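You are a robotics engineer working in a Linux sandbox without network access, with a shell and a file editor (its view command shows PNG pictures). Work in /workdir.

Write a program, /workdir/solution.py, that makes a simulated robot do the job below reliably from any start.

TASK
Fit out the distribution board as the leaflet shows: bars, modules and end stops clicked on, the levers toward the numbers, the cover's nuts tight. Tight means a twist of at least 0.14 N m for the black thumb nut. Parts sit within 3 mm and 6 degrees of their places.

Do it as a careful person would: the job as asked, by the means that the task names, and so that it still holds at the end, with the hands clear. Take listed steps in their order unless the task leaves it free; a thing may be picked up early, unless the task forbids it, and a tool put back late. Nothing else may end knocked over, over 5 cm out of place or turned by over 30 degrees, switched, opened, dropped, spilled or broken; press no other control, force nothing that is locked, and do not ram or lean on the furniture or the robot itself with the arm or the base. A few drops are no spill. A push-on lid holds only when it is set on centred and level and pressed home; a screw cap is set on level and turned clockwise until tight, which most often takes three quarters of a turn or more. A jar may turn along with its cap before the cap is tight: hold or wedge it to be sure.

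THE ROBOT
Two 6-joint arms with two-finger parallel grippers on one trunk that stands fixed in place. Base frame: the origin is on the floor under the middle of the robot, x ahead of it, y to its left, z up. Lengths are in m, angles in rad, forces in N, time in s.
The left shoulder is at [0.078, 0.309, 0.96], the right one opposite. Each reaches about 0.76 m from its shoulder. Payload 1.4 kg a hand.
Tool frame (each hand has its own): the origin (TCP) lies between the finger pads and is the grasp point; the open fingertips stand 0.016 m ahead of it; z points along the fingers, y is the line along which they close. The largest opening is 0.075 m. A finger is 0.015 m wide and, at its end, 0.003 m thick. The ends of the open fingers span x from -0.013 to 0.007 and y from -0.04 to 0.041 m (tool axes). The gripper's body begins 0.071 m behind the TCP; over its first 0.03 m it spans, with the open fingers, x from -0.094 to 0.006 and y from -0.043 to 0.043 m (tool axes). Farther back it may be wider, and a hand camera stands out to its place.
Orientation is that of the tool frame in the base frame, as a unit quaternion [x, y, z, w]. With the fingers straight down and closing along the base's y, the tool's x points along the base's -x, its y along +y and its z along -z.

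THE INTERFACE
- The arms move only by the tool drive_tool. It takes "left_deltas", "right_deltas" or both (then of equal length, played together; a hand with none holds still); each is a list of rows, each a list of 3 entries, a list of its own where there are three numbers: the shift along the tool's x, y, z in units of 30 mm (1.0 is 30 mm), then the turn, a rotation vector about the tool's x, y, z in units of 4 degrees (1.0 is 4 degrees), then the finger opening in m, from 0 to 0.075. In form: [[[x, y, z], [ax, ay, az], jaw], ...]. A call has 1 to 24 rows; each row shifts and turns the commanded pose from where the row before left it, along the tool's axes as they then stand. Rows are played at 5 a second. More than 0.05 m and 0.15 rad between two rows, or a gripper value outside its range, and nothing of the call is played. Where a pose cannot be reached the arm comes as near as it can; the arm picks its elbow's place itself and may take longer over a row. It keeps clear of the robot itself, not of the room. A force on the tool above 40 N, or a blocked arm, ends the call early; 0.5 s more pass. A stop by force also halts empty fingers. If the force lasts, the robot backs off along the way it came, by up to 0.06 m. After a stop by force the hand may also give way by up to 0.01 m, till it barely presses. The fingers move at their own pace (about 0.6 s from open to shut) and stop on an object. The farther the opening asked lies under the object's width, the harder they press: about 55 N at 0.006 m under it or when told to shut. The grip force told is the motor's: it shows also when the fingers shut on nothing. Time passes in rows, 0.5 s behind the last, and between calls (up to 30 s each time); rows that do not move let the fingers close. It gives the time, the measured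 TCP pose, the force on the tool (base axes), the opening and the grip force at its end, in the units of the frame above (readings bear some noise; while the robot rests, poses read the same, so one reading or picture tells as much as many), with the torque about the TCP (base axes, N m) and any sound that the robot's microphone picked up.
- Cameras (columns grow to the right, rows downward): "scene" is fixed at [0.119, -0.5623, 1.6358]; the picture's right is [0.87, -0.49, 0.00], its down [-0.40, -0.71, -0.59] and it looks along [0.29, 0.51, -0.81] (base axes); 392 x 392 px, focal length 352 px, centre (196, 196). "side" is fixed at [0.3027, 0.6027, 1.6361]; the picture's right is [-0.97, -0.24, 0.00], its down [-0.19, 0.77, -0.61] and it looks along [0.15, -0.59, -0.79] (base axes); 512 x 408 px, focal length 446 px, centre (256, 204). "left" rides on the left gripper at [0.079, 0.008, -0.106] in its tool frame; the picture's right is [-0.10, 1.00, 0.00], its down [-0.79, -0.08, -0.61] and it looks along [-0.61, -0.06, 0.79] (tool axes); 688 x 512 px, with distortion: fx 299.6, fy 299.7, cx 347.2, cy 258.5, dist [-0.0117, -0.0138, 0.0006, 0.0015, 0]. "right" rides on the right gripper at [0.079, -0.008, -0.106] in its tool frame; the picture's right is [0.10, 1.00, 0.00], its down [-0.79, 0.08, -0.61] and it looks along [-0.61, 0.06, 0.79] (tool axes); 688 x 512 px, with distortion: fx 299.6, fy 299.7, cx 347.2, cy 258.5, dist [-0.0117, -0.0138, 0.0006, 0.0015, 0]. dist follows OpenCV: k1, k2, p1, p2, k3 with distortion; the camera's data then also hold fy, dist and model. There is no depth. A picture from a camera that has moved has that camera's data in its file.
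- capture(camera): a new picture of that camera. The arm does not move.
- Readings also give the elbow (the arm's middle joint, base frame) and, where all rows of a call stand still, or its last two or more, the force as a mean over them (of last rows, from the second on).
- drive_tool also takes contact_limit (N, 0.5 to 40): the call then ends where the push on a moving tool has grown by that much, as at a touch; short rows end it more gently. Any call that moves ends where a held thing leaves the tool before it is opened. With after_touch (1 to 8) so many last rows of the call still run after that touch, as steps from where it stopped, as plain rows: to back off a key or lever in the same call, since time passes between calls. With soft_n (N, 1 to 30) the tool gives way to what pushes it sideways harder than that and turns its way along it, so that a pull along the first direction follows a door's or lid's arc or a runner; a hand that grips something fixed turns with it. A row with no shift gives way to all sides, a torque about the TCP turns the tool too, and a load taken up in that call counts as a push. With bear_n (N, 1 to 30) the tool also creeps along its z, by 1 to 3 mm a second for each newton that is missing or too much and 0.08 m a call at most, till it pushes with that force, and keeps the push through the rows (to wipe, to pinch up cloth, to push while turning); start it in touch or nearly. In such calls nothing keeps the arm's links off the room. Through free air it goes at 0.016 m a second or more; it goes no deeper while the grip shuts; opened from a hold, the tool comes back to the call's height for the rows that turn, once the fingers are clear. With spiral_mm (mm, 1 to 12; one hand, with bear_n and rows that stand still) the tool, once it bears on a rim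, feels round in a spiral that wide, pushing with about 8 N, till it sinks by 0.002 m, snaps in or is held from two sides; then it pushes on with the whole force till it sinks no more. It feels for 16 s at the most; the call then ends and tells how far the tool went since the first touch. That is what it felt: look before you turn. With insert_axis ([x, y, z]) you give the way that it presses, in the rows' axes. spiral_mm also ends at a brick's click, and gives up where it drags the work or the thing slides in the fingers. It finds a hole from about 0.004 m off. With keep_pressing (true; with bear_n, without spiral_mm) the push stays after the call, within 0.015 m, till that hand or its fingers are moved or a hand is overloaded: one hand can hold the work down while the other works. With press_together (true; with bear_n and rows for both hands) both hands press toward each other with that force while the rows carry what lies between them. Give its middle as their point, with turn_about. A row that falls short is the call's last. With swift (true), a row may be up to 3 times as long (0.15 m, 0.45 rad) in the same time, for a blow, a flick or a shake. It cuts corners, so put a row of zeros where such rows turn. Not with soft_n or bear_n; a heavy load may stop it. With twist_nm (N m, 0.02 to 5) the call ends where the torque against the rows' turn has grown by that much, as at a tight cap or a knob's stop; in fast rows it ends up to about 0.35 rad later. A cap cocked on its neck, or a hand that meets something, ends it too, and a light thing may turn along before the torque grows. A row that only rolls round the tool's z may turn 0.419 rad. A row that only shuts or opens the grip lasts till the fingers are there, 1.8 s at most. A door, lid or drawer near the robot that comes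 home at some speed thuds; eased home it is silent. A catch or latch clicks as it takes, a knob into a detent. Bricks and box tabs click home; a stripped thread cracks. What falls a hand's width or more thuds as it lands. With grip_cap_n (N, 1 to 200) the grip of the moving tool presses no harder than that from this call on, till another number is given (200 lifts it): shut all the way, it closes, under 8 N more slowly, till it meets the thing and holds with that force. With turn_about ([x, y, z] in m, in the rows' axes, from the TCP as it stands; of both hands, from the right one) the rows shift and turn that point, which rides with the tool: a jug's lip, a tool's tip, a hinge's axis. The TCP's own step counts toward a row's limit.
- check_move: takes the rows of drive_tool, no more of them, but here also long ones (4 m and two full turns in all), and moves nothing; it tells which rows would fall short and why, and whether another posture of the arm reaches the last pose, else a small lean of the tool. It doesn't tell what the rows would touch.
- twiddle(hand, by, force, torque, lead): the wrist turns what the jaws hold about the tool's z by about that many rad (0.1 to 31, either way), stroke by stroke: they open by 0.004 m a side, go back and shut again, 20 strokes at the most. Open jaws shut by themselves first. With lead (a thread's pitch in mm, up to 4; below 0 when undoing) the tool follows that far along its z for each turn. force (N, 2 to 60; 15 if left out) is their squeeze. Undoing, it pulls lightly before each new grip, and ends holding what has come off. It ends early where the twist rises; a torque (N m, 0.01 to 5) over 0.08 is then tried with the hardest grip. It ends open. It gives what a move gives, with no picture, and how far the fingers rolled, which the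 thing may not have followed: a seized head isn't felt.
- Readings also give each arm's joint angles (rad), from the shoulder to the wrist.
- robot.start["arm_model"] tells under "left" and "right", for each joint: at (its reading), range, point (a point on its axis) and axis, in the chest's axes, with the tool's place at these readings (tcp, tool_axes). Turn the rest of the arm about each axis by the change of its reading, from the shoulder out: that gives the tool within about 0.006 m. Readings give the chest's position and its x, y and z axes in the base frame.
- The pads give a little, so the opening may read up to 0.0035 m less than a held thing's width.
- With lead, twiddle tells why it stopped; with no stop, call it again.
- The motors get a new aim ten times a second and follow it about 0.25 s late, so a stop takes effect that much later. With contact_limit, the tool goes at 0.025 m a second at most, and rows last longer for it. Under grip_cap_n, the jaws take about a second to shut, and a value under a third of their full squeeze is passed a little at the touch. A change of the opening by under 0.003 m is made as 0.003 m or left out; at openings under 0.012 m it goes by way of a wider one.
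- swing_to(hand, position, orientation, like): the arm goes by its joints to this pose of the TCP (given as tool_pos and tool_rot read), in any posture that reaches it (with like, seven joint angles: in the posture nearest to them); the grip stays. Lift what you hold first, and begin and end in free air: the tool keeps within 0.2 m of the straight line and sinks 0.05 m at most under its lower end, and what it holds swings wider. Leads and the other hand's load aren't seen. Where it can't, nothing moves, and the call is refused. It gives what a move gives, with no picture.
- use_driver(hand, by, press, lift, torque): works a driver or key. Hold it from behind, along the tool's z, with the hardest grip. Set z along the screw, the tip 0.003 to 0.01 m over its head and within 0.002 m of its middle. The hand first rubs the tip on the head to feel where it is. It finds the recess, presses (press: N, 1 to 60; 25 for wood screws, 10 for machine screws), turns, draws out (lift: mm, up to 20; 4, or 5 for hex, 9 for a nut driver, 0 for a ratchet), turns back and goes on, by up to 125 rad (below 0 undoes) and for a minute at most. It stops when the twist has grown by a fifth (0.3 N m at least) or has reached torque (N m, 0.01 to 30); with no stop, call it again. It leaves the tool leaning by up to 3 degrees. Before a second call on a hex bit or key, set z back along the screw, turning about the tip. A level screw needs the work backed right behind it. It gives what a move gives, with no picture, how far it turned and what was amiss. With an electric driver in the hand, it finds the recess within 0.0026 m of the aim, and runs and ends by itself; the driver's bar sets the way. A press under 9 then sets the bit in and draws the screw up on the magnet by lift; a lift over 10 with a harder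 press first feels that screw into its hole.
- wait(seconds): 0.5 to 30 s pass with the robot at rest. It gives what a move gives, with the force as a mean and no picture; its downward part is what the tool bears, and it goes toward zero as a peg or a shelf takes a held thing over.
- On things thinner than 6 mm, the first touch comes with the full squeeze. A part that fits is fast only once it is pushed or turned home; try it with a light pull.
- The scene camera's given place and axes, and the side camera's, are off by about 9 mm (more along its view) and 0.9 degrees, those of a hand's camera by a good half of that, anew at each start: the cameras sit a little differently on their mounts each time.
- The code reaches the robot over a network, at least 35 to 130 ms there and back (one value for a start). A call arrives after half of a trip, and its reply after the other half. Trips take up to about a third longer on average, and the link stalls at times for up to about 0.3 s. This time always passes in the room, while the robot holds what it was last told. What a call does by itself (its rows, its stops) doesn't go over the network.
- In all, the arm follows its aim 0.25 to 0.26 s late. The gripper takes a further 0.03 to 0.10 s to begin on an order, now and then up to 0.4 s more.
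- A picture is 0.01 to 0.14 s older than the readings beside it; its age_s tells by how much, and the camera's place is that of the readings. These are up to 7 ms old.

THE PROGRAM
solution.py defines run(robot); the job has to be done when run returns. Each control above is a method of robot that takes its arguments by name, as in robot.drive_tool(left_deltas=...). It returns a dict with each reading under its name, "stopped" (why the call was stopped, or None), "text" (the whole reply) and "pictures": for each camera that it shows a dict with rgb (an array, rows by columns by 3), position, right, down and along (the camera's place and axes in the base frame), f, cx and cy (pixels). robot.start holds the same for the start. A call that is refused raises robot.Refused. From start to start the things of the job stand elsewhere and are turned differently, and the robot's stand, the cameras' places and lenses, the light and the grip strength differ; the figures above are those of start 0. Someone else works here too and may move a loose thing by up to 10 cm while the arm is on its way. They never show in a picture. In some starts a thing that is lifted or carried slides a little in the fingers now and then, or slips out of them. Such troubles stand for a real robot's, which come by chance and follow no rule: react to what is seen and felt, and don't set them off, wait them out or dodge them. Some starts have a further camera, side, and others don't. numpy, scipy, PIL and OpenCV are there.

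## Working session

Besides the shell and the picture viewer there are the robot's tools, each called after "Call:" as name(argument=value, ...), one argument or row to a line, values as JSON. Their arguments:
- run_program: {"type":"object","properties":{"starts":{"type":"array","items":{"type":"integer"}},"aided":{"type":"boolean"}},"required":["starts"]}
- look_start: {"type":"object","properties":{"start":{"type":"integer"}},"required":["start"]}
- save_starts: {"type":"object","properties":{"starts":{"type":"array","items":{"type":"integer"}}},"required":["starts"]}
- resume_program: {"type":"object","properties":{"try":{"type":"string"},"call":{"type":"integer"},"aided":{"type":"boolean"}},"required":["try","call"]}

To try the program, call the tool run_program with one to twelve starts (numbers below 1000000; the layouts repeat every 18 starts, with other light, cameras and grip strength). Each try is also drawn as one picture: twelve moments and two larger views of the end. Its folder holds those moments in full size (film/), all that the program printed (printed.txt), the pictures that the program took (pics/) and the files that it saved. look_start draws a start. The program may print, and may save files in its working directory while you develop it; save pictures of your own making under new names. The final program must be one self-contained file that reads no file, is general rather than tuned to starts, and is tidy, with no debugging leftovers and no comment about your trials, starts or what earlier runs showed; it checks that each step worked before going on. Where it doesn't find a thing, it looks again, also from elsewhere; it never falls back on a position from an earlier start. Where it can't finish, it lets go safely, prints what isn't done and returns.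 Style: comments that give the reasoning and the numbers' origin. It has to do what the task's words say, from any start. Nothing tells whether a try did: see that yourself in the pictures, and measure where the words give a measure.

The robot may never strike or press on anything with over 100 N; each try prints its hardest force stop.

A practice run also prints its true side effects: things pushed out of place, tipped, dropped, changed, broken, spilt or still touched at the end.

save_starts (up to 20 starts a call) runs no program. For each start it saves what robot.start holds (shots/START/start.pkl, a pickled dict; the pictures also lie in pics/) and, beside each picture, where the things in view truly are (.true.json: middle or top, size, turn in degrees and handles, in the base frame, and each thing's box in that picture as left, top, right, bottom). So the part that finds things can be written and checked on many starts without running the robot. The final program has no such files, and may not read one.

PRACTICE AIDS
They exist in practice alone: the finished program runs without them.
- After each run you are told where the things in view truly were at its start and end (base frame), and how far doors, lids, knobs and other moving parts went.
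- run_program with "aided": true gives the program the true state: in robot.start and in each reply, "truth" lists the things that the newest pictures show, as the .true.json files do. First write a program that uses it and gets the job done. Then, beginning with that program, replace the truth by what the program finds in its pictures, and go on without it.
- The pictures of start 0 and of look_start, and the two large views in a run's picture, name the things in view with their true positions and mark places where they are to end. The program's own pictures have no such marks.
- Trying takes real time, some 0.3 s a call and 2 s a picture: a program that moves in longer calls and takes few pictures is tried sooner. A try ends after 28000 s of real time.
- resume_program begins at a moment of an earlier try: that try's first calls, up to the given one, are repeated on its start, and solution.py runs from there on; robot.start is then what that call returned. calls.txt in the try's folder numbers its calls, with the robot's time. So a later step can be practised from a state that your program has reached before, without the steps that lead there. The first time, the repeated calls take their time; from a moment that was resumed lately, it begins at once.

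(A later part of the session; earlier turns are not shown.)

```bash
cd /workdir; cat src/g_arm.py src/j_routes.py src/k_grasps.py
```

```text
# ---------------------------------------------------------------------------
# Moving an arm
# ---------------------------------------------------------------------------
ROW_SHIFT, ROW_TURN, ROWS_PER_CALL = 0.045, 0.135, 24  # a tenth under the limits of a row
WIDE_OPEN = 0.075
STIFFNESS = np.array([80.0, 80, 80, 10, 10, 10])  # N m/rad; fits the force readings against command minus angle


class Trouble(Exception):
    """A step did not go as planned; the caller looks again and retries."""


def camera_pose(picture):
    U, _, V = np.linalg.svd(np.column_stack([picture["right"], picture["down"], picture["along"]]))
    return pose(picture["position"], U @ V)


class Lag:
    """How far the joints stop short of their commands, learnt at each move by a Kalman filter.

    The lag is a bias from the weight (6), friction against the way each joint turns (6), and a wander of the
    commanded point by about a millimetre that fades within some rows (3).
    """

    WANDER = 1.3 * MM
    USUAL = np.array([0, -5, 0, 0, 0, 0, 2.5, 15.5, 9, 9, 7, 5, 0, 0, 0]) * 1e-3
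    SPREAD = np.concatenate([np.array([1.5, 5, 5, 4, 2, 2]) * 1e-3, 0.3 * USUAL[6:12], [WANDER] * 3])

    def __init__(self, side):
        self.side = side
        self.x = self.USUAL.copy()
        self.P = np.diag(self.SPREAD ** 2)

    def effects(self, q, way):
        J = jacobian(self.side, q)
        return np.hstack([np.eye(6), np.diag(way), np.linalg.solve(J.T @ J + 1e-4 * np.eye(6), J.T)[:, :3]])

    def command(self, q, step):
        """The command that ends a step at q. A joint that hardly turns is left in the middle of its friction."""
        return q + self.effects(q, np.clip(step / 2e-3, -1, 1)) @ self.x

    def fade(self, rows, travel):
        keep = 0.9 ** (rows + 1)
        self.x[12:] *= keep
        self.P[12:] *= keep
        self.P[:, 12:] *= keep
        self.P[12:, 12:] += np.eye(3) * (1 - keep ** 2) * self.WANDER ** 2
        self.P[:6, :6] += np.diag(np.array([1, 25, 25, 16, 4, 1]) * 1e-6 * (0.01 + min(travel, 1.0)))

    def learn(self, q, command, step, last_step):
        """Only joints that turned, or that stick beyond their friction, tell anything; a brisk stop tells less."""
        off = command - self.command(q, np.zeros(6))
        use = (step * np.sign(off) > 2.5e-3) | (np.abs(off) > self.x[6:12])
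        H = self.effects(q, np.sign(off))[use]
        S = H @ self.P @ H.T + np.diag(2e-3 ** 2 + (0.15 * last_step[use]) ** 2)
        miss = (command - q)[use] - H @ self.x
        if miss @ np.linalg.solve(S, miss) < 60:  # else something was in the way
            gain = self.P @ H.T @ np.linalg.inv(S)
            self.x = np.clip(self.x + gain @ miss, self.USUAL - 3 * self.SPREAD, self.USUAL + 3 * self.SPREAD)
            self.P -= gain @ H @ self.P


class Arm:
    def __init__(self, robot, name, calibration):
        self.robot, self.name, self.calibration = robot, name, calibration
        self.side = 1 if name == "left" else -1
        self.held, self.grip = None, None  # the thing in the hand, and its pose in the tool frame
        self.first_grip, self.grip_doubt = None, 0.0  # that pose as first known, and within how many mm or degrees
        self.most_shown = 0.0  # the largest share of the thing that the hand's camera has seen
        self.holding, self.closed = 0.0, 0.0  # its width, and the reading when the jaws had shut on it
        self.read(robot.start)
        self.mount = inv(forward(self.side, self.q)) @ camera_pose(robot.start["pictures"][name])
        self.aim = forward(self.side, self.q)  # the commanded pose, which the rows start from
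        self.jaw = WIDE_OPEN
        self.command = self.q.copy()
        self.adrift = False  # the commanded pose is only guessed
        self.lag = Lag(self.side)
        self.other = None
        self.heard = ""  # the sounds during its moves

    def read(self, reply):
        """The joint angles are told to about 1 mrad and the TCP to 0.1 mm: use both."""
        T = pose(reply[self.name + "_tool_pos"], Rotation.from_quat(reply[self.name + "_tool_rot"]).as_matrix())
        q = np.delete(reply[self.name + "_joint angles"], 2)
        weight = np.array([10.0, 10, 10, 1, 1, 1])
        J = jacobian(self.side, q) * weight[:, None]
        miss = twist_between(forward(self.side, q), T) * weight
        self.q = q + np.linalg.solve(J.T @ J + 0.3 * np.eye(6), J.T @ miss)
        self.width = reply[self.name + "_gripper_width"]
        self.force = np.array(reply[self.name + "_contact_force"])
        self.torque = np.array(reply[self.name + "_ft_torque"])
        self.carry()

    def tool(self):
        return self.calibration.tool(self.side, self.q)

    def carry(self):
        if self.held:
            self.held.T = self.tool() @ self.grip

    def has_lost(self):
        return self.held is not None and self.width < self.closed - 2.5 * MM

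    def lose_track(self):
        """A stop, or a routine of the robot's own, has moved the commanded pose to about where the tool is."""
        self.command, self.aim, self.adrift = self.q, forward(self.side, self.q), True

    def regain_track(self):
        """Rows are relative, but a swing sets the commanded pose outright. If it is refused, a later one will do."""
        T = forward(self.side, self.command)
        with contextlib.suppress(self.robot.Refused):
            self.read(self.robot.swing_to(hand=self.name, position=T[:3, 3].tolist(), like=np.insert(self.q, 2, 0).tolist(),
                                          orientation=Rotation.from_matrix(T[:3, :3]).as_quat().tolist()))
            self.aim, self.adrift = T, False

    def bodies(self, T=None, jaw=None):
        """The hand, the forearm and what is held, with the tool at T."""
        T = self.tool() if T is None else T
        held = [Body(self.held.shape, T @ self.grip)] if self.held else []
        return hand_at(self.side, T, self.width if jaw is None else jaw) + links_at(self.side, T) + held

    def set_jaw(self, opening, **options):
        self.jaw = min(opening, WIDE_OPEN)
        self.lag.fade(1, 0)
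        return play({self: [self.command]}, **options)

    def rows(self, commands, jaw):
        rows = []
        for q in commands:
            T = forward(self.side, q)
            step = inv(self.aim) @ T
            rows.append([(step[:3, 3] / 0.03).tolist(), (rotvec(step[:3, :3]) / (4 * DEG)).tolist(), float(jaw)])
            self.aim, self.command = T, q
        return rows

    def lead(self, path):
        """Commands that make the joints themselves follow a path of angles."""
        return [self.lag.command(q, q - before) for before, q in zip([self.q] + path, path)]

    def follow(self, path, free=True, **options):
        """Go along a path. Only a move that ends in free air tells the lag."""
        before = self.q
        self.lag.fade(len(path) - 1, np.abs(path[-1] - before).max())
        reply = play({self: self.lead(path)}, **options)
        if free and not self.adrift:
            self.lag.learn(self.q, self.command, self.q - before, path[-1] - ([before] + path)[-2])
        return reply

    def push(self, q, force, point):
        """How much farther than q to command each joint so that a point of the tool, held up, pushes with this force."""
        q = q + self.calibration.zeros(self.side)
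        return jacobian(self.side, q).T @ np.concatenate([force, cross(forward(self.side, q)[:3, :3] @ point, force)]) / STIFFNESS

    def motors(self, T):
        q, room = self.calibration.motors(self.side, T)
        if room < 0.005:
            raise Trouble("the %s arm cannot reach there" % self.name)
        return q

    def line(self, T, step, start=None):
        """Joint angles along the straight line from where the tool is to the pose T, a step (m) apart."""
        start = self.tool() if start is None else start
        way = twist_between(start, T)
        count = max(1, math.ceil(max(norm(way[:3]), 0.2 * norm(way[3:])) / step))
        return [self.motors(blend(start, T, (k + 1) / count)) for k in range(count)]

    def nudge(self, T, point, height=0.3):
        """Joint angles a small step nearer to T. The place of one point of the tool counts most, and the sticky
        second and fifth joints are spared where the others can do it with a slight tilt."""
        tool = self.tool()
        J = jacobian(self.side, self.q + self.calibration.zeros(self.side))
        J[:3] -= skew(tool[:3, :3] @ point) @ J[3:]
        want = np.concatenate([apply(T, point) - apply(tool, point), twist_between(tool, T)[3:]])
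        weight = np.array([1, 1, height, 0.05, 0.05, 0.05]) ** 2
        step = np.linalg.solve(J.T * weight @ J + np.diag([0, 0.15, 0.02, 0, 0.045, 0]) ** 2, J.T * weight @ want)
        return self.q + step * (1, 1, 0.75, 0.8, 1, 1)  # the third and fourth overshoot when they break loose

    def settle(self, T, tolerance, point=PAD, tries=5, height=0.3):
        """Nudge until a point of the tool is within the tolerance of its goal; a miss in height counts only in part."""
        miss = np.inf
        for attempt in range(tries + 1):
            tool, before = self.tool(), miss
            miss = max(norm((apply(T, point) - apply(tool, point)) * (1, 1, height)), 0.04 * norm(twist_between(tool, T)[3:]))
            if DEBUG and (attempt == tries and miss > tolerance or DEBUG > 1): print('   settle', attempt, (apply(tool, point) - apply(T, point)) / MM, 'miss %.1f' % (miss / MM), 'room %.2f' % self.calibration.motors(self.side, T)[1], self.force)
            if miss < tolerance or attempt == tries or min(miss, before) > 6 * MM and attempt:  # the last: it is blocked
                return miss
            self.follow(self.line(T, 5 * MM) if miss > 4 * MM else [self.nudge(T, point, height)])

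    def within_limits(self, commands):
        """The commands with further ones between them where a step would be too long for a row."""
        result, last, T = [], self.command, self.aim
        for q in commands:
            q = np.clip(q, np.maximum(LOWEST, (-9, -9, FOREARM_BEND + 0.03, -9, -9, -9)) + 0.005, HIGHEST - 0.005)
            count = 1
            while True:
                between = last + np.outer(np.arange(1, count + 1) / count, q - last)
                stack = [T] + list(forward(self.side, between))
                steps = np.array([twist_between(a, b) for a, b in zip(stack, stack[1:])])
                if np.linalg.norm(steps[:, :3], axis=1).max() < ROW_SHIFT and np.linalg.norm(steps[:, 3:], axis=1).max() < ROW_TURN:
                    break
                count += 1
            result += list(between)
            last, T = q, stack[-1]
        return result

    def picture(self):
        return self.robot.capture(camera=self.name)["pictures"][self.name]


def play(commands, **options):
    """Send lists of joint commands, one for each row, to one arm or both at once; gives the last reply.

    A stop is a trouble unless the options ask for one.
    """
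    commands = {arm: arm.within_limits(qs) for arm, qs in commands.items()}
    length, first = max(len(qs) for qs in commands.values()), next(iter(commands))
    calls = -(-length // ROWS_PER_CALL)
    for k in range(calls):
        part = range(k * length // calls, (k + 1) * length // calls)
        rows = {arm.name + "_deltas": arm.rows([qs[min(i, len(qs) - 1)] for i in part], arm.jaw)
                for arm, qs in commands.items()}
        if DEBUG: q_before = {arm: arm.q for arm in commands}
        reply = first.robot.drive_tool(**rows, **options)
        first.read(reply)
        first.other.read(reply)
        if DEBUG: record_move(commands, part, q_before, reply)
        first.heard += reply.get("heard") or ""
        for arm in commands:
            if reply["stopped"] or any(key.startswith(arm.name) and "out of reach" in key for key in reply):
                arm.lose_track()
            if arm.has_lost():
                raise Trouble("the %s has slipped from the %s hand" % (arm.held.kind.name, arm.name))
        if reply["stopped"] and not options:
            raise Trouble("the %s arm was stopped: %s" % (first.name, reply["stopped"]))
        if reply["stopped"]:
            break
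    return reply


# ---------------------------------------------------------------------------
# Getting from one pose to another without touching anything
# ---------------------------------------------------------------------------
def height_of(bodies):
    """How far the lowest corner of some bodies is above the table."""
    return min((body.shape.corners @ body.T[2, :3]).min() + body.T[2, 3] for body in bodies) - TABLE_Z


def gap(bodies, obstacles, enough=0.03):
    return min(height_of(bodies), clearance(bodies, obstacles, enough))


def raised(arm, T, rise):
    """The pose so much higher. Where the arm is too short or too cramped for that, the hand leans as it rises."""
    pads, height = apply(T, PAD), height_of(arm.bodies(T)) + rise
    axis = unit(cross(pads - shoulder(arm.side), Z))
    for lean in (0, 3, -3, 6, -6, 10, -10, 15, -15, 22, -22):
        leant = twisted(T, np.concatenate([rise * Z, axis * lean * DEG]), pads)
        leant = shifted(leant, max(0.0, height - height_of(arm.bodies(leant))) * Z)
        if arm.calibration.motors(arm.side, leant)[1] > 0.06:
            return leant
    raise Trouble("the %s arm cannot rise there" % arm.name)


def above(arm, T, obstacles, clear=0.014):
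    """The nearest pose over T in which hand and load are clear of everything."""
    rises = np.arange(0.02, 0.13, 0.01)
    return raised(arm, T, next((rise for rise in rises if gap(arm.bodies(shifted(T, rise * Z), arm.jaw), obstacles) > clear), 0.13))


def swing(arm, a, b):
    """Joint angles on the way from a to b, a row apart, beginning and ending gently."""
    stack = forward(arm.side, a + np.outer(np.linspace(0, 1, 9), b - a))
    steps = np.array([twist_between(p, q) for p, q in zip(stack, stack[1:])])
    rows = 8 * max(np.linalg.norm(steps[:, :3], axis=1).max() / ROW_SHIFT, np.linalg.norm(steps[:, 3:], axis=1).max() / ROW_TURN)
    pace = np.concatenate([[0.5], np.ones(max(0, math.ceil(rows - 0.9))), [0.5]])
    return list(a + np.outer(np.cumsum(pace) / pace.sum(), b - a))


def route(arm, goal, obstacles, margin=0.012):
    """Joint angles for a way to the pose: up, across and down. It crosses higher than the tallest part (76 mm), so
    that a thing which somebody has moved is not hit either."""
    start, jaw = arm.tool(), max(arm.width, arm.jaw)
    least = min(gap(arm.bodies(T, jaw), obstacles, margin) for T in (start, goal)) - 2 * MM

    def free(path, least):
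        between = [q for a, b in zip(path, path[1:]) for q in ((a + b) / 2, b)]
        return all(gap(arm.bodies(arm.calibration.tool(arm.side, q), jaw), obstacles, margin) >= least for q in between)

    path = swing(arm, arm.q, arm.motors(goal))
    if len(path) <= 2 and free([arm.q] + path, least):
        return path
    rng = np.random.default_rng(0)
    for detour, height in itertools.product((0, 0.15, 0.15, 0.3, 0.3, 0.3, 0.45, 0.45), (0.09, 0.12, 0.16, 0.21)):
        with contextlib.suppress(Trouble):
            over = [raised(arm, T, height - low) if (low := height_of(arm.bodies(T))) < height else T for T in (start, goal)]
            up, down = arm.line(over[0], 0.02), arm.line(goal, 0.02, over[1])
            a, b = up[-1], arm.motors(over[1])
            via = np.clip((a + b) / 2 + detour * rng.normal(size=6) * (1, 1, 1, 1, 0.5, 0), LOWEST + 0.3, HIGHEST - 0.3)
            across = swing(arm, a, via) + swing(arm, via, b) if detour else swing(arm, a, b)
            if free([a] + across[:-1], margin) and free(up, least) and free(across[-1:] + down, least):
                return up * (over[0] is not start) + across + down * (over[1] is not goal)
    raise Trouble("no free way for the %s arm" % arm.name)


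# ---------------------------------------------------------------------------
# Ways to hold each kind of thing
# ---------------------------------------------------------------------------
def grips_of(kind):
    """Pairs of faces to grip: the axis across them, their distance, and where the pads may go, with a cost (mm)."""
    half = kind.shape.high[1] / MM
    if kind.shape.high[2] > 0.065:  # a module: by its nose, by a shoulder, or by its flanks
        offsets = (-3, 0, 3) if half < 10 else (-9, 0, 9)
        return [(X, 45, [((0, y, 58), abs(y) * 0.01) for y in offsets]),
                (Z, 46, [((x, y, 23), 0.3) for x in (-36, 36) for y in offsets[::2]]),
                (Y, 2 * half, [((x, 0, z), 0.2) for x, z in ((0, 55), (-28, 33), (28, 33))])]
    if kind.shape is STOP:
        return [(X, 48, [((0, y, z), y * y * 0.01) for y in (-5, -3, 0, 3, 5) for z in (22, 30)]),
                (Z, 35, [((0, y, 22.5), 0.2 + y * y * 0.01) for y in (-5, -3, 3, 5)]), (Y, 10, [((0, 0, 28), 0.1)])]
    if kind.shape is ENTRY:
        return [(X, 14, [((0, y, 14), abs(y) * 0.02) for y in (-7, 0, 7)]), (Y, 32, [((0, 0, 14), 0.3)]), (Z, 22, [((0, 0, 11), 0.3)])]
    if kind.shape is NUT:
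        return [(rz(a * DEG) @ X, 22, [((0, 0, 10), 0.0), ((0, 0, 11.5), 0.1)]) for a in range(0, 180, 15)]
    if kind.shape is BUSBAR:
        return [(X, 6, [((0, y, 18), abs(y) * 0.01) for y in (-40, 0, 40)]),
                (Y, 17.6, [((x, y, z), 0.4 + abs(y) * 0.01) for x in (-5, 5) for y in (-40, 0, 40) for z in (19.5, 21.5)]),
                (Z, 20.4, [((x, y, 10.2), 0.4) for x in (-5, 5) for y in (-40, -35, 0, 35, 40)]),
                (Z, 12.4, [((x, y, 6.2), 0.5) for x in (-5, 5) for y in (-58, -22, -18, 18, 22, 58)])]
    if kind.shape is COVER:
        return [(X, 6.2, [((x, y, z), abs(y) * 0.02 + (z - 53) * 0.05) for x in (-56.3, 56.3) for y in (-15, 0, 15) for z in (53, 56)])]
    return [(X, 12, [((0, y, z), abs(y) * 0.01 + (z - 11) * 0.03) for y in (-24, -12, 0, 12, 24) for z in (11, 14)]),
            (Z, 21, [((x, y, 10.5), 0.1) for x in (-3, 3) for y in (-30, 0, 30)])]


class Grasps:
    """All grasps of a kind, as poses of the tool in the thing's frame: the hand swivels about the jaws' axis."""

    known = {}

    def __init__(self, kind):
        found, thing = [], [Body(kind.shape, np.eye(4))]
        for axis, width, places in grips_of(kind):
            first = -Z if abs(axis[2]) < 0.5 else -Y
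            for angle in np.arange(-170, 181, 10) * DEG:
                along = rot(axis * angle) @ first
                for place, cost in places if along[2] < 0.5 else ():
                    for y in (axis, -axis):
                        T = pose(np.array(place) * MM, frame(y, along)) @ pose(-PAD)
                        if clearance(hand_at(1, T, (width + 5) * MM), thing, 3 * MM) > 1.5 * MM:
                            found.append((T, width * MM, cost))
        self.T, self.width, self.cost = map(np.array, zip(*found))

    @classmethod
    def of(cls, kind):
        key = tuple(kind.shape.high[:2]) + (kind.shape.high[2] > 0.065,)
        if key not in cls.known:
            cls.known[key] = cls(kind)
        return cls.known[key]
```

```bash
cd /workdir; cat src/l_plan.py
```

```text
# ---------------------------------------------------------------------------
# Planning a thing's way to its seat. A thing may lie on its side, or where
# only one arm reaches, so it may have to be set down or handed over on the way.
# ---------------------------------------------------------------------------
JAW_ROOM = 12 * MM  # how much wider than the thing the jaws are when they come and go
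TIGHT_ROOM = 5 * MM  # the same in the board and wherever else there is little space
SET_DOWN_COST, HAND_OVER_COST = 1.0, 1.2
MEETING = np.array([0.38, 0.0, TABLE_Z + 0.2])  # where the hands meet: high enough to clear the board with either

# One move of a plan: what to do with which arm, the thing's pose then, the tool's pose in the thing's frame,
# the thing's width between the jaws, how much wider these are when open, and how they lean until they shut.
Step = namedtuple("Step", "verb arm T grasp width room lean")


def hand_spheres(tools, widths):
    """A few balls (centres, radii) round each of a stack of hands, for a quick test of two hands against each other."""
    finger = np.array([(0, 3, 10, 5), (-7, 4, -3, 11), (-12, 6, -20, 17), (-20, 10, -40, 24)])
    body = [(x, y, -75, 36) for x in (-20, -70) for y in (-20, 20)] + [(-44, 0, -130, 45), (-44, 0, -185, 50), (85, 0, -120, 38)]
    balls = np.vstack([finger, finger * (1, -1, 1, 1), body]) * MM
    centres = balls[:, :3] + widths[:, None, None] / 2 * np.outer([1] * 4 + [-1] * 4 + [0] * len(body), Y)
    return np.einsum("nij,nkj->nki", tools[:, :3, :3], centres) + tools[:, None, :3, 3], balls[:, 3]


def over_table(hand):
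    """Whether the fingertips and the gripper's body stay above the table."""
    return height_of(hand) > 0.8 * MM and height_of(hand[2:]) > 4 * MM


def leaning(angle):
    """A turn of the tool about its pads, toward one of the fingers."""
    return pose(PAD, rx(angle)) @ pose(-PAD)


class Planner:
    """Shortest chains over holds (an arm with a grasp). Reach is tested for all at once, room only where it matters."""

    def __init__(self, scene, thing, doubt=0.0, without=(), away_from=None):
        self.scene, self.thing, self.arms, self.away_from = scene, thing, scene.arms, away_from
        self.obstacles = [other for other in scene.others(thing) if other not in without]
        self.holder = next((arm for arm in self.arms if arm.held is thing), None)
        grasps = Grasps.of(thing.kind)
        self.G, self.width, cost = grasps.T, grasps.width, grasps.cost
        if self.holder:
            self.G, self.width = np.vstack([self.G, [inv(self.holder.grip)]]), np.append(self.width, self.holder.holding)
            cost = np.append(cost, 0.0)
        self.count = len(self.G)
        # After a failure some noise in the costs makes the next plan differ from the last.
        self.cost = np.tile(cost, 2) + doubt * np.random.default_rng().random(2 * self.count)
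        if self.holder:
            self.cost[[self.count - 1, -1]] = np.inf

    def arm(self, hold):
        return self.arms[hold // self.count]

    def hand(self, hold, T, room=0.0, back=0.0):
        g = hold % self.count
        return hand_at(self.arm(hold).side, T @ self.G[g] @ pose(-back * Z), min(self.width[g] + room, WIDE_OPEN))

    def reach(self, T, care, way_out, chosen=None, lean=0.0):
        """The cost of each hold with the thing at each of a stack of poses. The hand has to get away by `way_out`
        too: straight up, or if that is negative back along its fingers. A tilted hand and a nearly straight elbow
        make for less exact work, which counts by `care`."""
        chosen = np.arange(self.count) if chosen is None else chosen
        tools = T[None] @ (self.G[chosen, None] @ leaning(lean))
        away = tools.copy()
        away[..., :3, 3] += way_out * (Z if way_out > 0 else tools[..., :3, 2])
        costs = np.full((2, self.count, len(T)), np.inf, np.float32)
        for cost, arm in zip(costs, self.arms):
            room = np.minimum(*(arm.calibration.rough_motors(arm.side, poses_)[1] for poses_ in (tools, away)))
            tilt = np.arccos(np.clip(-tools[..., 2, 2], -1, 1))
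            cost[chosen] = np.where(room > 0.1, care * tilt ** 2 + (4 + 14 * care) * np.maximum(0, 0.45 - room) ** 2, np.inf)
            if way_out < 0:  # each wrist stays on its own side, and above the things on the table
                wrist = tools[..., :3, 3] + tools[..., :3, :3] @ WRIST
                cost[chosen] += np.where((arm.side * (wrist[..., 1] - MEETING[1]) > 0.06) & (wrist[..., 2] > MEETING[2]), 0, np.inf)
        return costs.reshape(2 * self.count, len(T))

    def crowding(self, hold, hand, least):
        """A cost for the hand's nearness to other things; infinite under the least gap."""
        if not over_table(hand) or gap(links_at(self.arm(hold).side, hand[2].T), self.obstacles, 6 * MM) < 5 * MM:
            return np.inf
        free = clearance(hand, self.obstacles, 10 * MM)
        return np.inf if free < least else 0.5 * (1 - free / (10 * MM)) ** 2

    def access(self, hold, T, lean=0.0):
        """A cost for getting the open jaws round the thing, and how much room they can have."""
        g, side = hold % self.count, self.arm(hold).side
        tool = T @ self.G[g] @ leaning(lean)
        # The arm is soft, so a fingertip that meets the base's floor a millimetre early does no harm.
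        for room, least, rise, extra in ((JAW_ROOM, 2, 0, 0.0), (TIGHT_ROOM, 0.8, not self.thing.flat, 0.5)):
            hand = hand_at(side, shifted(tool, rise * MM * Z), self.width[g] + room)
            if not lean or clearance(hand, [Body(self.thing.shape, T)], 2 * MM) > least * MM / 2:
                cost = self.crowding(hold, hand, least * MM)
                if cost < np.inf:
                    return cost + extra, room
        return np.inf, 0.0

    def starts(self):
        """The cost of taking the thing from where it lies with each hold, and the manner: the lean and the jaws' room.

        The cover lies beyond the reach of an upright hand, but its thin rib lines up with leaning jaws as they shut.
        A thing that is propped up does not need jaws that slant just as it does, either.
        """
        if self.holder:
            return np.where(np.arange(2 * self.count) == (self.arms.index(self.holder) + 1) * self.count - 1, 0.0, np.inf), None
        thing = self.thing
        most = 35 if thing.shape is COVER else 0 if thing.flat else 10
        leans = np.arange(-most, most + 1, 5) * DEG
        cost = self.cost[:, None] + np.hstack([self.reach(thing.T[None], 0.3, 0.04, lean=lean) + abs(lean) for lean in leans])
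        room = np.zeros(cost.shape)
        for hold, k in zip(*np.nonzero(np.isfinite(cost))):
            extra, room[hold, k] = self.access(hold, thing.T, leans[k])
            cost[hold, k] += extra
        return cost.min(1), [(leans[k], room[hold, k]) for hold, k in enumerate(cost.argmin(1))]

    def finishes(self, seat):
        """The cost of fitting the thing with each hold, and which of its like poses that is for.

        The bars' holders are so far off that a bar may have to lean a little until it is pressed on.
        """
        leans = (0, 4, -4, 8, -8) if self.thing.kind.name.endswith(" bar") else (0,)
        targets = np.array([seat @ turn @ pose(R=ry(lean * DEG)) for turn in self.thing.kind.same for lean in leans])
        cost = self.reach(targets, 1.2, 0.04) + np.tile(np.square(leans) / 25, len(self.thing.kind.same))
        if self.thing.shape is NUT:  # there has to be room to turn it
            cost += np.max([self.reach(targets @ pose(R=rz(angle * DEG)), 1.2, 0.01) for angle in (-30, 30)], 0)
        cost[cost > cost.min(1, keepdims=True) + 1] = np.inf
        for hold, k in zip(*np.nonzero(np.isfinite(cost))):
            # The jaws' pads give by a millimetre, so a finger that laps onto a neighbour's face would catch on it.
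            least = (0.3 if hold % self.count == self.count - 1 and self.holder else 1.5) * MM
            cost[hold, k] += self.crowding(hold, self.hand(hold, targets[k], -2 * MM), least) / 2
            if np.isfinite(cost[hold, k]):
                cost[hold, k] += self.crowding(hold, self.hand(hold, targets[k], TIGHT_ROOM), least - 1 * MM) / 2
        return cost.min(1), targets[cost.argmin(1)]

    def free_places(self):
        """Spots on the bare table that suit the left arm, the right arm or both, each with its distance to the nearest thing."""
        scene = self.scene
        low, high = scene.table_low + 0.04, np.minimum(scene.table_high - 0.04, (0.2, 0.5))
        spots = np.mgrid[low[0]:high[0]:0.015, low[1]:high[1]:0.015].reshape(2, -1).T
        spots = apply(scene.base.T, np.column_stack([spots, np.zeros(len(spots))]))
        outlines = [footprint(body) for body in self.obstacles]
        free = np.array([min(-cv2.pointPolygonTest(outline, (x, y), True) for outline in outlines) for x, y, _ in spots])
        left, right = (np.linalg.norm((spots - shoulder(side))[:, :2], axis=1) for side in (1, -1))
        usable, places = (free > 0.025) & (np.minimum(left, right) < 0.56), []
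        if self.away_from:
            usable &= np.linalg.norm(spots - self.away_from.middle(), axis=1) > 0.22
        for distance in (np.maximum(left, right), left, right) * 8:
            if usable.any():
                k = np.where(usable, np.minimum(free, 0.07) - 0.4 * np.maximum(0, distance - 0.42), -1).argmax()
                places.append((spots[k], free[k]))
                usable &= np.linalg.norm(spots - spots[k], axis=1) > 0.04
        return places

    def set_downs(self):
        """Poses on the table, and the cost of each hold at each."""
        kind, places, targets, costs = self.thing.kind, self.free_places(), [], []
        yaws = turns(2, np.arange(0, 360, 30) * DEG)
        for rest in kind.rests[kind.shape is BUSBAR:]:  # the busbar cannot stand on its pins
            above = [g for g in range(self.count) if over_table(self.hand(g, shifted(rest, TABLE_Z * Z), JAW_ROOM))]
            for spot, free in places if above else ():
                stack = poses(spot, yaws) @ rest
                stack = stack[[clearance([Body(kind.shape, T)], self.obstacles, 0.012) >= 0.012 for T in stack]]
                targets += list(stack)
                costs.append(self.reach(stack, 0.3, 0.04, np.array(above)) + np.float32(3 * max(0, 0.07 - free)))
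        return targets, np.hstack(costs + [np.full((2 * self.count, 1), np.inf, np.float32)])

    def hand_overs(self):
        """For each pair of a left and a right grasp, the cost of holding the thing with both, and its pose then."""
        targets = poses(MEETING, Rotation.random(400, random_state=0).as_matrix()) @ pose(-self.thing.shape.middle)
        left, right = np.split(np.hstack([self.reach(part, 0.1, -0.04) for part in np.split(targets, 8)]), 2)
        centres, radii = hand_spheres(self.G, self.width + JAW_ROOM / 2)
        costs, best = np.full((self.count, self.count), np.inf, np.float32), np.zeros((self.count, self.count), int)
        for g in range(self.count):
            free = (cdist(centres[g], centres.reshape(-1, 3)).reshape(len(radii), self.count, -1) - radii).min(2)
            free = (free - radii[:, None]).min(0)
            both = left[g] + right[free > 0]
            costs[g, free > 0] = both.min(1) + 0.3 * np.maximum(0, 1 - free[free > 0] / 0.015)
            best[g, free > 0] = both.argmin(1)
        return costs, best, targets

    def hands_fit(self, a, b):
        """Whether each of two hands can come and go along its fingers while the other holds the thing."""
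        here = np.eye(4)
        return all(clearance(self.hand(moving, here, JAW_ROOM, back), self.hand(still, here), 5 * MM) > 4 * MM
                   and clearance(self.hand(moving, here, JAW_ROOM, back), [Body(self.thing.shape, here)], 3 * MM) > 2 * MM
                   for moving, still in ((a, b), (b, a)) for back in (0, 0.015, 0.035))

    def step(self, verb, hold, T, lean=0.0, room=JAW_ROOM):
        return Step(verb, self.arm(hold), T, self.G[hold % self.count], self.width[hold % self.count], room, lean)

    def plan(self, seat, park=False):
        """The cheapest steps to the seat and their cost. To park the thing, they begin by setting it down."""
        (start, manners), n = self.starts(), self.count
        finish, seats = self.finishes(seat)
        if not (np.isfinite(start).any() and np.isfinite(finish).any()):
            return [], np.inf
        first = [] if self.holder else ["pick"]
        hold = (start + finish).argmin()
        if start[hold] + finish[hold] < start.min() + finish.min() + SET_DOWN_COST and not park:
            return [self.step(verb, hold, self.thing.T, *manners[hold]) for verb in first] + [self.step("fit", hold, seats[hold])], (start + finish)[hold]
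        places, on_table = self.set_downs()
        pairs, best, meetings = self.hand_overs()
        checked = set()
        for _ in range(600):
            # Costs after 0, 1, 2 and 3 changes of hold, with the way each was reached.
            levels, ways = [start], []
            for level in range(3):
                have = np.nonzero(np.isfinite(levels[-1]))[0]
                if not len(have) or (level == 2 and np.isfinite(levels[2] + finish).any()):
                    break
                put = levels[-1][have, None] + on_table[have]
                taken = on_table + put.min(0) + np.float32(SET_DOWN_COST)
                given = np.vstack([pairs + levels[-1][n:], pairs.T + levels[-1][:n]]) + np.float32(HAND_OVER_COST)
                if park and level == 0:
                    given[:] = np.inf
                place, giver = taken.argmin(1), given.argmin(1) + n * (np.arange(2 * n) < n)
                by_table = taken.min(1) <= given.min(1)
                ways.append((np.where(by_table, have[put.argmin(0)][place], giver), np.where(by_table, place, -1)))
                levels.append(np.minimum(taken.min(1), given.min(1)) + self.cost)
            totals = np.array(levels) + finish
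            totals[:int(park)] = np.inf
            level, hold = np.unravel_index(totals.argmin(), totals.shape)
            total, steps, sound = totals[level, hold], [self.step("fit", hold, seats[hold])], True
            if not np.isfinite(total):
                break
            for before, place in ways[:level][::-1]:
                before, place = before[hold], place[hold]
                if place >= 0:
                    steps = [self.step("set down", before, places[place]), self.step("pick", hold, places[place])] + steps
                    for key in {(before, place), (hold, place)} - checked:
                        checked.add(key)
                        extra = self.crowding(key[0], self.hand(key[0], places[place], JAW_ROOM), 5 * MM)
                        on_table[key] += extra
                        sound &= extra < 0.05
                else:
                    pair = min(before, hold), max(before, hold) - n
                    steps = [self.step("offer", before, meetings[best[pair]]), self.step("take", hold, meetings[best[pair]])] + steps
                    if not self.hands_fit(before, hold):
                        pairs[pair], sound = np.inf, False
                hold = before
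            if sound:
                return [self.step(verb, hold, self.thing.T, *manners[hold]) for verb in first] + steps, total
        return [], np.inf

    def slides(self):
        """Level shifts along which the thing meets nothing and stays on the table."""
        thing, scene, shifts = self.thing, self.scene, []
        lifted = Body(thing.shape, shifted(thing.T, (not thing.flat) * 2 * MM * Z))
        least = min(5 * MM, clearance([lifted], self.obstacles) - 0.5 * MM)
        for angle in np.arange(0, 360, 15) * DEG + heading(scene.base.T):
            for length in (0.01, *np.arange(0.02, 0.22, 0.02)):
                moved = Body(thing.shape, shifted(lifted.T, length * rz(angle) @ X))
                inside = [(apply(inv(scene.base.T), body.middle())[:2] - scene.table_low).min() for body in (thing, moved)]
                if clearance([moved], self.obstacles) < least or inside[1] < min(inside[0], 0.04):
                    break
                shifts.append(length * rz(angle) @ X)
        return shifts

    def finger_presses(self, arm, out):
        """Poses of the shut hand with a fingertip on the thing's top, the best first. Rolled on its side, the hand
        can tilt farthest and so reach farthest."""
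        thing, found = self.thing, []
        top = thing.middle() + Z * (1 - cast([thing], thing.middle() + Z, -Z[None], TABLE)[0][0])
        ring = [7 * MM * rz(a) @ X - 1 * MM * Z for a in np.arange(6)]
        points = [top] + [top - d * out for d in (0.008, 0.016, 0.024) if thing.shape.depth(apply(inv(thing.T), top - d * out + ring)).max() < 0]
        tips = np.vstack([apply(finger.T, finger.shape.corners) for finger in fingers_at(FINGERS, np.eye(4), 0)])
        tips = tips[tips[:, 2] > 0.016]
        for swerve, tilt, roll in itertools.product(range(-30, 31, 15), range(0, 71, 5), range(-90, 91, 45)):
            R = rz(math.atan2(out[1], out[0]) + swerve * DEG) @ ry(-tilt * DEG) @ rz(math.pi + roll * DEG) @ DOWN
            lowest = tips[tips @ R[2] < (tips @ R[2]).min() + 0.1 * MM].mean(0)
            for point in points:
                T = pose(point - R @ lowest, R)
                room = arm.calibration.rough_motors(arm.side, T)[1]
                if room > 0.1:
                    found.append((0.3 * (tilt * DEG) ** 2 + 4 * max(0, 0.45 - room) ** 2 + 10 * norm(point - top), T))
        return [T for _, T in sorted(found, key=lambda entry: entry[0])]

    def drag(self):
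        """A step that draws the thing, with a fingertip pressed on its top, to where a hand can take it, or failing
        that a good way nearer; or None."""
        thing = self.thing
        arm = min(self.arms, key=lambda arm: norm(thing.middle() - shoulder(arm.side)))
        out = (thing.middle() - shoulder(arm.side)) * (1, 1, 0)
        shifts = self.slides() if apply(thing.T, thing.shape.corners)[:, 2].max() < TABLE_Z + 0.04 else []  # else it would tip
        above = [g for g in range(self.count) if over_table(self.hand(g, thing.T, JAW_ROOM))]
        if not (shifts and above):
            return None

        def free(T):
            hand = hand_at(arm.side, T, 0) + links_at(arm.side, T)
            return (arm.calibration.rough_motors(arm.side, T)[1] > 0.1 and gap(hand[2:], self.obstacles, 7 * MM) > 6 * MM
                    and clearance(hand[:2], self.obstacles, 4 * MM) > 3 * MM)

        presses = list(itertools.islice(filter(free, self.finger_presses(arm, unit(out))), 40))
        ends = np.array([shifted(thing.T, shift) for shift in shifts])
        picks = self.cost[:, None] + self.reach(ends, 0.3, 0.04, np.array(above))
        options = []
        for shift, end, cost in zip(shifts, ends, picks.T):
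            holds = [hold for hold in np.argsort(cost)[:10 if thing.flat else 60] if np.isfinite(cost[hold])]
            worth = min((cost[hold] + self.access(hold, end)[0] for hold in holds), default=np.inf)
            if worth < np.inf or norm(out + shift) < norm(out) - 0.03 and norm(out) > 0.56:
                options.append((min(worth, 10 * norm(out + shift)) + 3 * norm(shift), shift, end))
        for _, shift, end in sorted(options, key=lambda entry: entry[0]):
            for T in presses:
                if all(free(shifted(T, share * shift)) for share in np.arange(1, 0, -0.02 / norm(shift))):
                    return Step("drag", arm, end, inv(thing.T) @ T, 0.0, 0.0, 0.0)
        return None


def blocker_of(scene, thing):
    """The loose thing that most keeps the hands from another, which they can neither take nor drag; or None."""
    side = 1 if thing.middle()[1] > 0 else -1
    way = thing.middle() + 0.07 * unit((shoulder(side) - thing.middle()) * (1, 1, 0))
    near = [other for other in scene.things if other is not thing and not other.fitted and other.shape is not COVER
            and norm(other.middle() - way) < 0.17]
    near.sort(key=lambda other: norm(other.middle() - way))
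    for without in [[other] for other in near] + [near[:count] for count in range(2, len(near) + 1)]:
        planner = Planner(scene, thing, without=without)
        if np.isfinite(planner.starts()[0]).any() or planner.drag():
            return min(without, key=lambda other: norm(other.middle() - shoulder(side)))
    return None
```

```bash
cd /workdir; cat src/c_models.py src/e_kinematics.py
```

```text
# ---------------------------------------------------------------------------
# The parts (mm, measured in close pictures). Each is given as it sits in the
# board: x away from the robot, y along the rail, origin under its middle.
# ---------------------------------------------------------------------------
FLOOR, RAIL_TOP, WALL_TOP, POST_TOP = 4.0, 11.5, 26.0, 67.0
FOOT = 6.5  # height at which modules and end stops stand when on the rail
STUD_Y = 133.0
THREAD, PITCH = 6.0, 1.0  # a nut drops onto the thread so far above the cover, and goes down so much with a turn
SEAT_BORDERS = (122, 108, 72, 36, 18, 0, -18, -36, -54, -72, -90, -108, -122)
BANDS = ("red", "black", "yellow", "blue", "blue", "red", "green", "red", "green")


def make_base():
    walls = (FLOOR, WALL_TOP)
    solids = [box((-80, 80), (-146, 146), (0, FLOOR), "plastic"), box((76, 80), (-146, 146), walls, "plastic"),
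              box((-80, -76), (-47.5, 47.5), walls, "plastic"), box((-17.5, 17.5), (-122, 122), (FLOOR, RAIL_TOP), "rail")]
    for s in (1, -1):
        solids += [box((-76, 76), (s * 142, s * 146), walls, "plastic"),
                   box((-80, -76), (s * 72.5, s * 146), walls, "plastic"),
                   box((s * 27, s * 33), (-119, 119), (FLOOR, FOOT), "plastic"),
                   box((53, 69), (s * 15, s * 109), (FLOOR, 13), "plastic"),
                   rod(0, s * STUD_Y, 5.7, (FLOOR, POST_TOP), "plastic"), rod(0, s * STUD_Y, 2.9, (POST_TOP, 79.5), "steel"),
                   rod(61, s * 24, 2.4, (13, 19), "plastic", 8), rod(61, s * 100, 2.4, (13, 19), "plastic", 8)]
    solids += [decal((-52, -44), ys, FLOOR, band) for *ys, band in zip(SEAT_BORDERS[1:], SEAT_BORDERS[2:], BANDS)]
    solids += [decal((-3, 3), (a - 3, b + 3), RAIL_TOP, "slot") for a, b in zip(SEAT_BORDERS, SEAT_BORDERS[1:])]
    return Shape(solids)


def make_module(width, band):
    h = width / 2 - 0.2
    solids = [box((-42.5, 42.5), (-h, h), (5, 46), "plastic"), box((-22.5, 22.5), (-h, h), (46, 70), "plastic"),
              box((-42.5, -18), (-h, h), (0, 5), "plastic"), box((18, 42.5), (-h, h), (0, 5), "plastic")]
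    if band:
        solids += [box((-18.7, -12.8), (3 - h, h - 3), (70, 76), band), decal((8, 21.3), (1 - h, h - 1), 70, band),
                   decal((-13, -3), (3 - h, h - 3), 70, "slot")]
        solids += [decal((s * 34.6, s * 38.4), (y - 4.4, y + 4.4), 46, "black")
                   for s in (1, -1) for y in ((0,) if width < 20 else (-9, 9))]
    if band == "black":  # the leakage breaker's test button
        solids.append(box((10.5, 18.5), (-12, -1), (70, 71.5), "orange"))
    return Shape(solids, 2.5)


def make_bar(colour):
    screws = [rod(0, y, 2.6, (21, 22.3), "steel", 6) for y in range(-35, 36, 10)]
    return Shape([box((-6, 6), (-44.3, 44.3), (0, 13.8), colour), box((-3.7, 3.7), (-39.7, 39.7), (13.8, 21), "brass")] + screws, 2.5)


def make_busbar():
    solids = [box((-3, 3), (-62, 62), (7.4, 12.4), "copper")]
    solids += [box((-1, 1), (y - 3, y + 3), (0, 7.4), "copper") for y in range(-54, 55, 18)]
    solids += [box((-3, 3), (y - 8.8, y + 8.8), (12.4, 20.4), "tab") for y in (-40, 0, 40)]
    return Shape(solids, 2.0)


def make_cover():
    top = (40, 43)
    solids = []
    for s in (1, -1):
        solids += [box((s * 23.5, s * 80), (-146, 146), top, "plastic"),
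                   box((-23.5, 23.5), (s * 108.5, s * 146), top, "plastic"),
                   box((s * 77, s * 80), (-146, 146), (0, top[0]), "plastic"),
                   box((-77, 77), (s * 143, s * 146), (0, top[0]), "plastic"),
                   box((s * 53.2, s * 59.4), (-70, 70), (top[1], 61), "rib"),
                   rod(0, s * STUD_Y, 3.3, (top[1] - 0.01, top[1] + 0.02), "slot", 10, True)]
        for layer, (paint, half, near, far) in enumerate((("black", 14.5, 39.5, 65.5), ("yellow", 11.5, 42.5, 64))):
            corners = ((far, 95 - half), (far, 95 + half), (near, 95))
            solids.append(Solid([(s * x, -s * y, top[1] + dz) for x, y in corners for dz in (-0.01, 0.02 + 0.02 * layer)],
                                paint, True))
    return Shape(solids)


BASE, COVER, BUSBAR = make_base(), make_cover(), make_busbar()
STOP = Shape([box((-24, 24), (-5, 5), (5, 40), "grey"), box((-24, -18), (-5, 5), (0, 5), "grey"),
              box((18, 24), (-5, 5), (0, 5), "grey")], 2.0)
ENTRY = Shape([box((-6.85, -2.6), (-15.6, 15.6), (0, 21.1), "black"), box((2.6, 6.85), (-15.6, 15.6), (0, 21.1), "black"),
               box((-2.6, 2.6), (-11.7, 11.7), (0, 21.1), "black")], 2.0)
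NUT = Shape([rod(0, 0, 11, (4, 13.8), "charcoal", 20), rod(0, 0, 6, (0, 4), "charcoal"),
             rod(0, 0, 3.2, (13.79, 13.82), "hole", 10, True)], 2.0)
REST = Shape([box((s * 1.7, s * 11), (-65, 65), (0, 12), "stand") for s in (1, -1)])


# A finger in slices: z, its back and front in x, and its thickness (tool frame, from its outline in the hand's camera).
FINGER_SLICES = ((16.5, -5, 6, 2.5), (7, -14.2, 7, 3.6), (-3, -21.4, 6.5, 5.6), (-15, -28, 7.2, 7.8),
                 (-29, -36.7, 7, 14.2), (-45, -50, 7, 21))


def make_finger(s, paint, pad=0.0):
    rings = [[(x, s * y, z + pad) for x in (back - pad, front + pad) for y in (0.45 - pad, 0.45 + thick + pad)]
             for z, back, front, thick in FINGER_SLICES]
    root = [(x, s * y, z) for x, z in ((9, -72), (9, -43), (-95, -46), (-95, -72)) for y in (-0.5, 26)]
    return Shape([Solid(a + b, paint) for a, b in zip(rings, rings[1:])] + [Solid(root, "unknown")], 2.5)


def make_palm(side):
    """The gripper's body, the wrist and the camera, whose own front is left out so as not to block its view."""
    lens = pose((79, 8 * side, -106), ry(-37.5 * DEG))
    camera = apply(lens, [(x, y, z) for x in (-22, 22) for y in (-23, 23) for z in (-14, -30)])
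    return Shape([box((-95, 10), (-47, 47), (-101, -50), "unknown"), rod(-44, 0, 35, (-205, -101), "unknown", 8),
                  Solid(camera, "unknown"), box((-15, 62), (-20, 20), (-140, -122), "unknown")], 7.0)


PAD = np.array([0, 0, 0.01])  # the middle of the pads at the fingertips
FINGERS = [make_finger(s, "finger") for s in (1, -1)]
FINGER_MASKS = [make_finger(s, "unknown", 0.8) for s in (1, -1)]
PALMS = {side: make_palm(side) for side in (1, -1)}


def fingers_at(shapes, T, jaw):
    return [Body(shape, T @ pose((0, s * jaw / 2, 0))) for s, shape in zip((1, -1), shapes)]


def hand_at(side, T, jaw):
    return fingers_at(FINGERS, T, jaw) + [Body(PALMS[side], T)]


# ---------------------------------------------------------------------------
# The arm's geometry, as robot.start["arm_model"] gives it. The functions work
# on stacks of poses too. `side` is 1 for the left arm and -1 for the right.
# ---------------------------------------------------------------------------
UPPER_ARM, FOREARM, FOREARM_BEND = 0.264, math.hypot(0.245, 0.06), math.atan2(0.06, 0.245)
SHOULDER_OFFSET, WRIST_DROP = 0.02, 0.074
WRIST = np.array([-0.044, 0, -0.1663])  # where the last two axes cross, in the tool frame
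DOWN = np.diag([-1.0, 1, -1])  # the tool pointing straight down
LOWEST = np.array([-2.583, -1.536, 0.035, -1.536, 0.035, -2.059])
HIGHEST = np.array([3.019, 2.059, 3.054, 1.536, 3.107, 2.059])
TABLE_Z = 0.74
TABLE = pose((0, 0, TABLE_Z))


def shoulder(side):
    return np.array([0.06, 0.3 * side, 0.96])


def turns(axis, angles):
    """A stack of rotations about the x (0), y (1) or z (2) axis."""
    c, s = np.cos(angles), np.sin(angles)
    R = np.zeros(np.shape(angles) + (3, 3))
    i, j = (axis + 1) % 3, (axis + 2) % 3
    R[..., axis, axis], R[..., i, i], R[..., j, j], R[..., j, i], R[..., i, j] = 1, c, c, s, -s
    return R


def poses(p, R):
    T = np.zeros(np.broadcast_shapes(np.shape(p)[:-1], np.shape(R)[:-2]) + (4, 4))
    T[..., :3, :3], T[..., :3, 3], T[..., 3, 3] = R, p, 1
    return T


def chain(side, q):
    """The tool's pose, and a point on each joint's axis with that axis."""
    q = np.asarray(q, float)
    R1 = turns(2, -side * q[..., 0])
    R2 = R1 @ turns(1, q[..., 1])
    R3 = R2 @ turns(1, q[..., 2] - math.pi / 2)
    R4 = R3 @ turns(1, q[..., 3] - math.pi / 2)
    R5 = R4 @ turns(0, side * (q[..., 4] - math.pi / 2))
    R6 = R5 @ turns(2, side * q[..., 5]) @ DOWN
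    p2 = shoulder(side) + SHOULDER_OFFSET * R1[..., 0]
    p3 = p2 + UPPER_ARM * R2[..., 2]
    p4 = p3 + R3 @ np.array([0.245, 0, 0.06])
    p5 = p4 - WRIST_DROP * R4[..., 2]
    points = np.stack([p2 - SHOULDER_OFFSET * R1[..., 0], p2, p3, p4, p5, p5], -2)
    axes = np.stack([-side * R1[..., 2], R1[..., 1], R1[..., 1], R1[..., 1], side * R4[..., 0], side * R5[..., 2]], -2)
    return poses(p5 - R6 @ WRIST, R6), points, axes


def forward(side, q):
    return chain(side, q)[0]


def jacobian(side, q):
    """Twist of the tool, about the TCP, per radian of each joint."""
    T, points, axes = chain(side, q)
    return np.vstack([np.cross(axes, T[:3, 3] - points).T, axes.T])


def inverse(side, T, zeros=0.0):
    """Joint readings for the poses, and the room left: radians to the nearest limit or to a straight elbow."""
    R = T[..., :3, :3]
    w = T[..., :3, 3] + R @ WRIST - shoulder(side)
    swing = np.arctan2(w[..., 1], w[..., 0])
    M = turns(2, -swing) @ R @ DOWN
    pitch = np.arctan2(M[..., 0, 2], M[..., 2, 2])
    out = np.hypot(w[..., 0], w[..., 1]) - SHOULDER_OFFSET + WRIST_DROP * np.sin(pitch)
    up = w[..., 2] + WRIST_DROP * np.cos(pitch)
    cosine = (out ** 2 + up ** 2 - UPPER_ARM ** 2 - FOREARM ** 2) / (2 * UPPER_ARM * FOREARM)
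    bend = np.arccos(np.clip(cosine, -1, 1))
    q2 = np.arctan2(out, up) - np.arctan2(FOREARM * np.sin(bend), UPPER_ARM + FOREARM * np.cos(bend))
    q3 = bend + FOREARM_BEND
    q = np.stack([-side * swing, q2, q3, pitch + math.pi - q2 - q3,
                  math.pi / 2 + side * np.arcsin(np.clip(-M[..., 1, 2], -1, 1)),
                  side * np.arctan2(M[..., 1, 0], M[..., 1, 1])], -1) - zeros
    straight = np.maximum(cosine, np.cos(np.maximum(q[..., 2] - FOREARM_BEND, 0)))
    room = np.minimum(np.minimum(q - LOWEST, HIGHEST - q).min(-1), 3 * (1 - straight))
    return q, room


LINKS = [Shape([rod(0, 0, 35, (-25, length / MM + 25), "unknown", 8)], 8.0) for length in (WRIST_DROP, FOREARM)]


def links_at(side, T):
    """The wrist's link and the forearm, which come low when the tool lies nearly level."""
    _, points, axes = chain(side, inverse(side, T)[0])
    return [Body(shape, pose(points[k], frame(axes[1], unit(points[k - 1] - points[k])))) for shape, k in zip(LINKS, (4, 3))]
```

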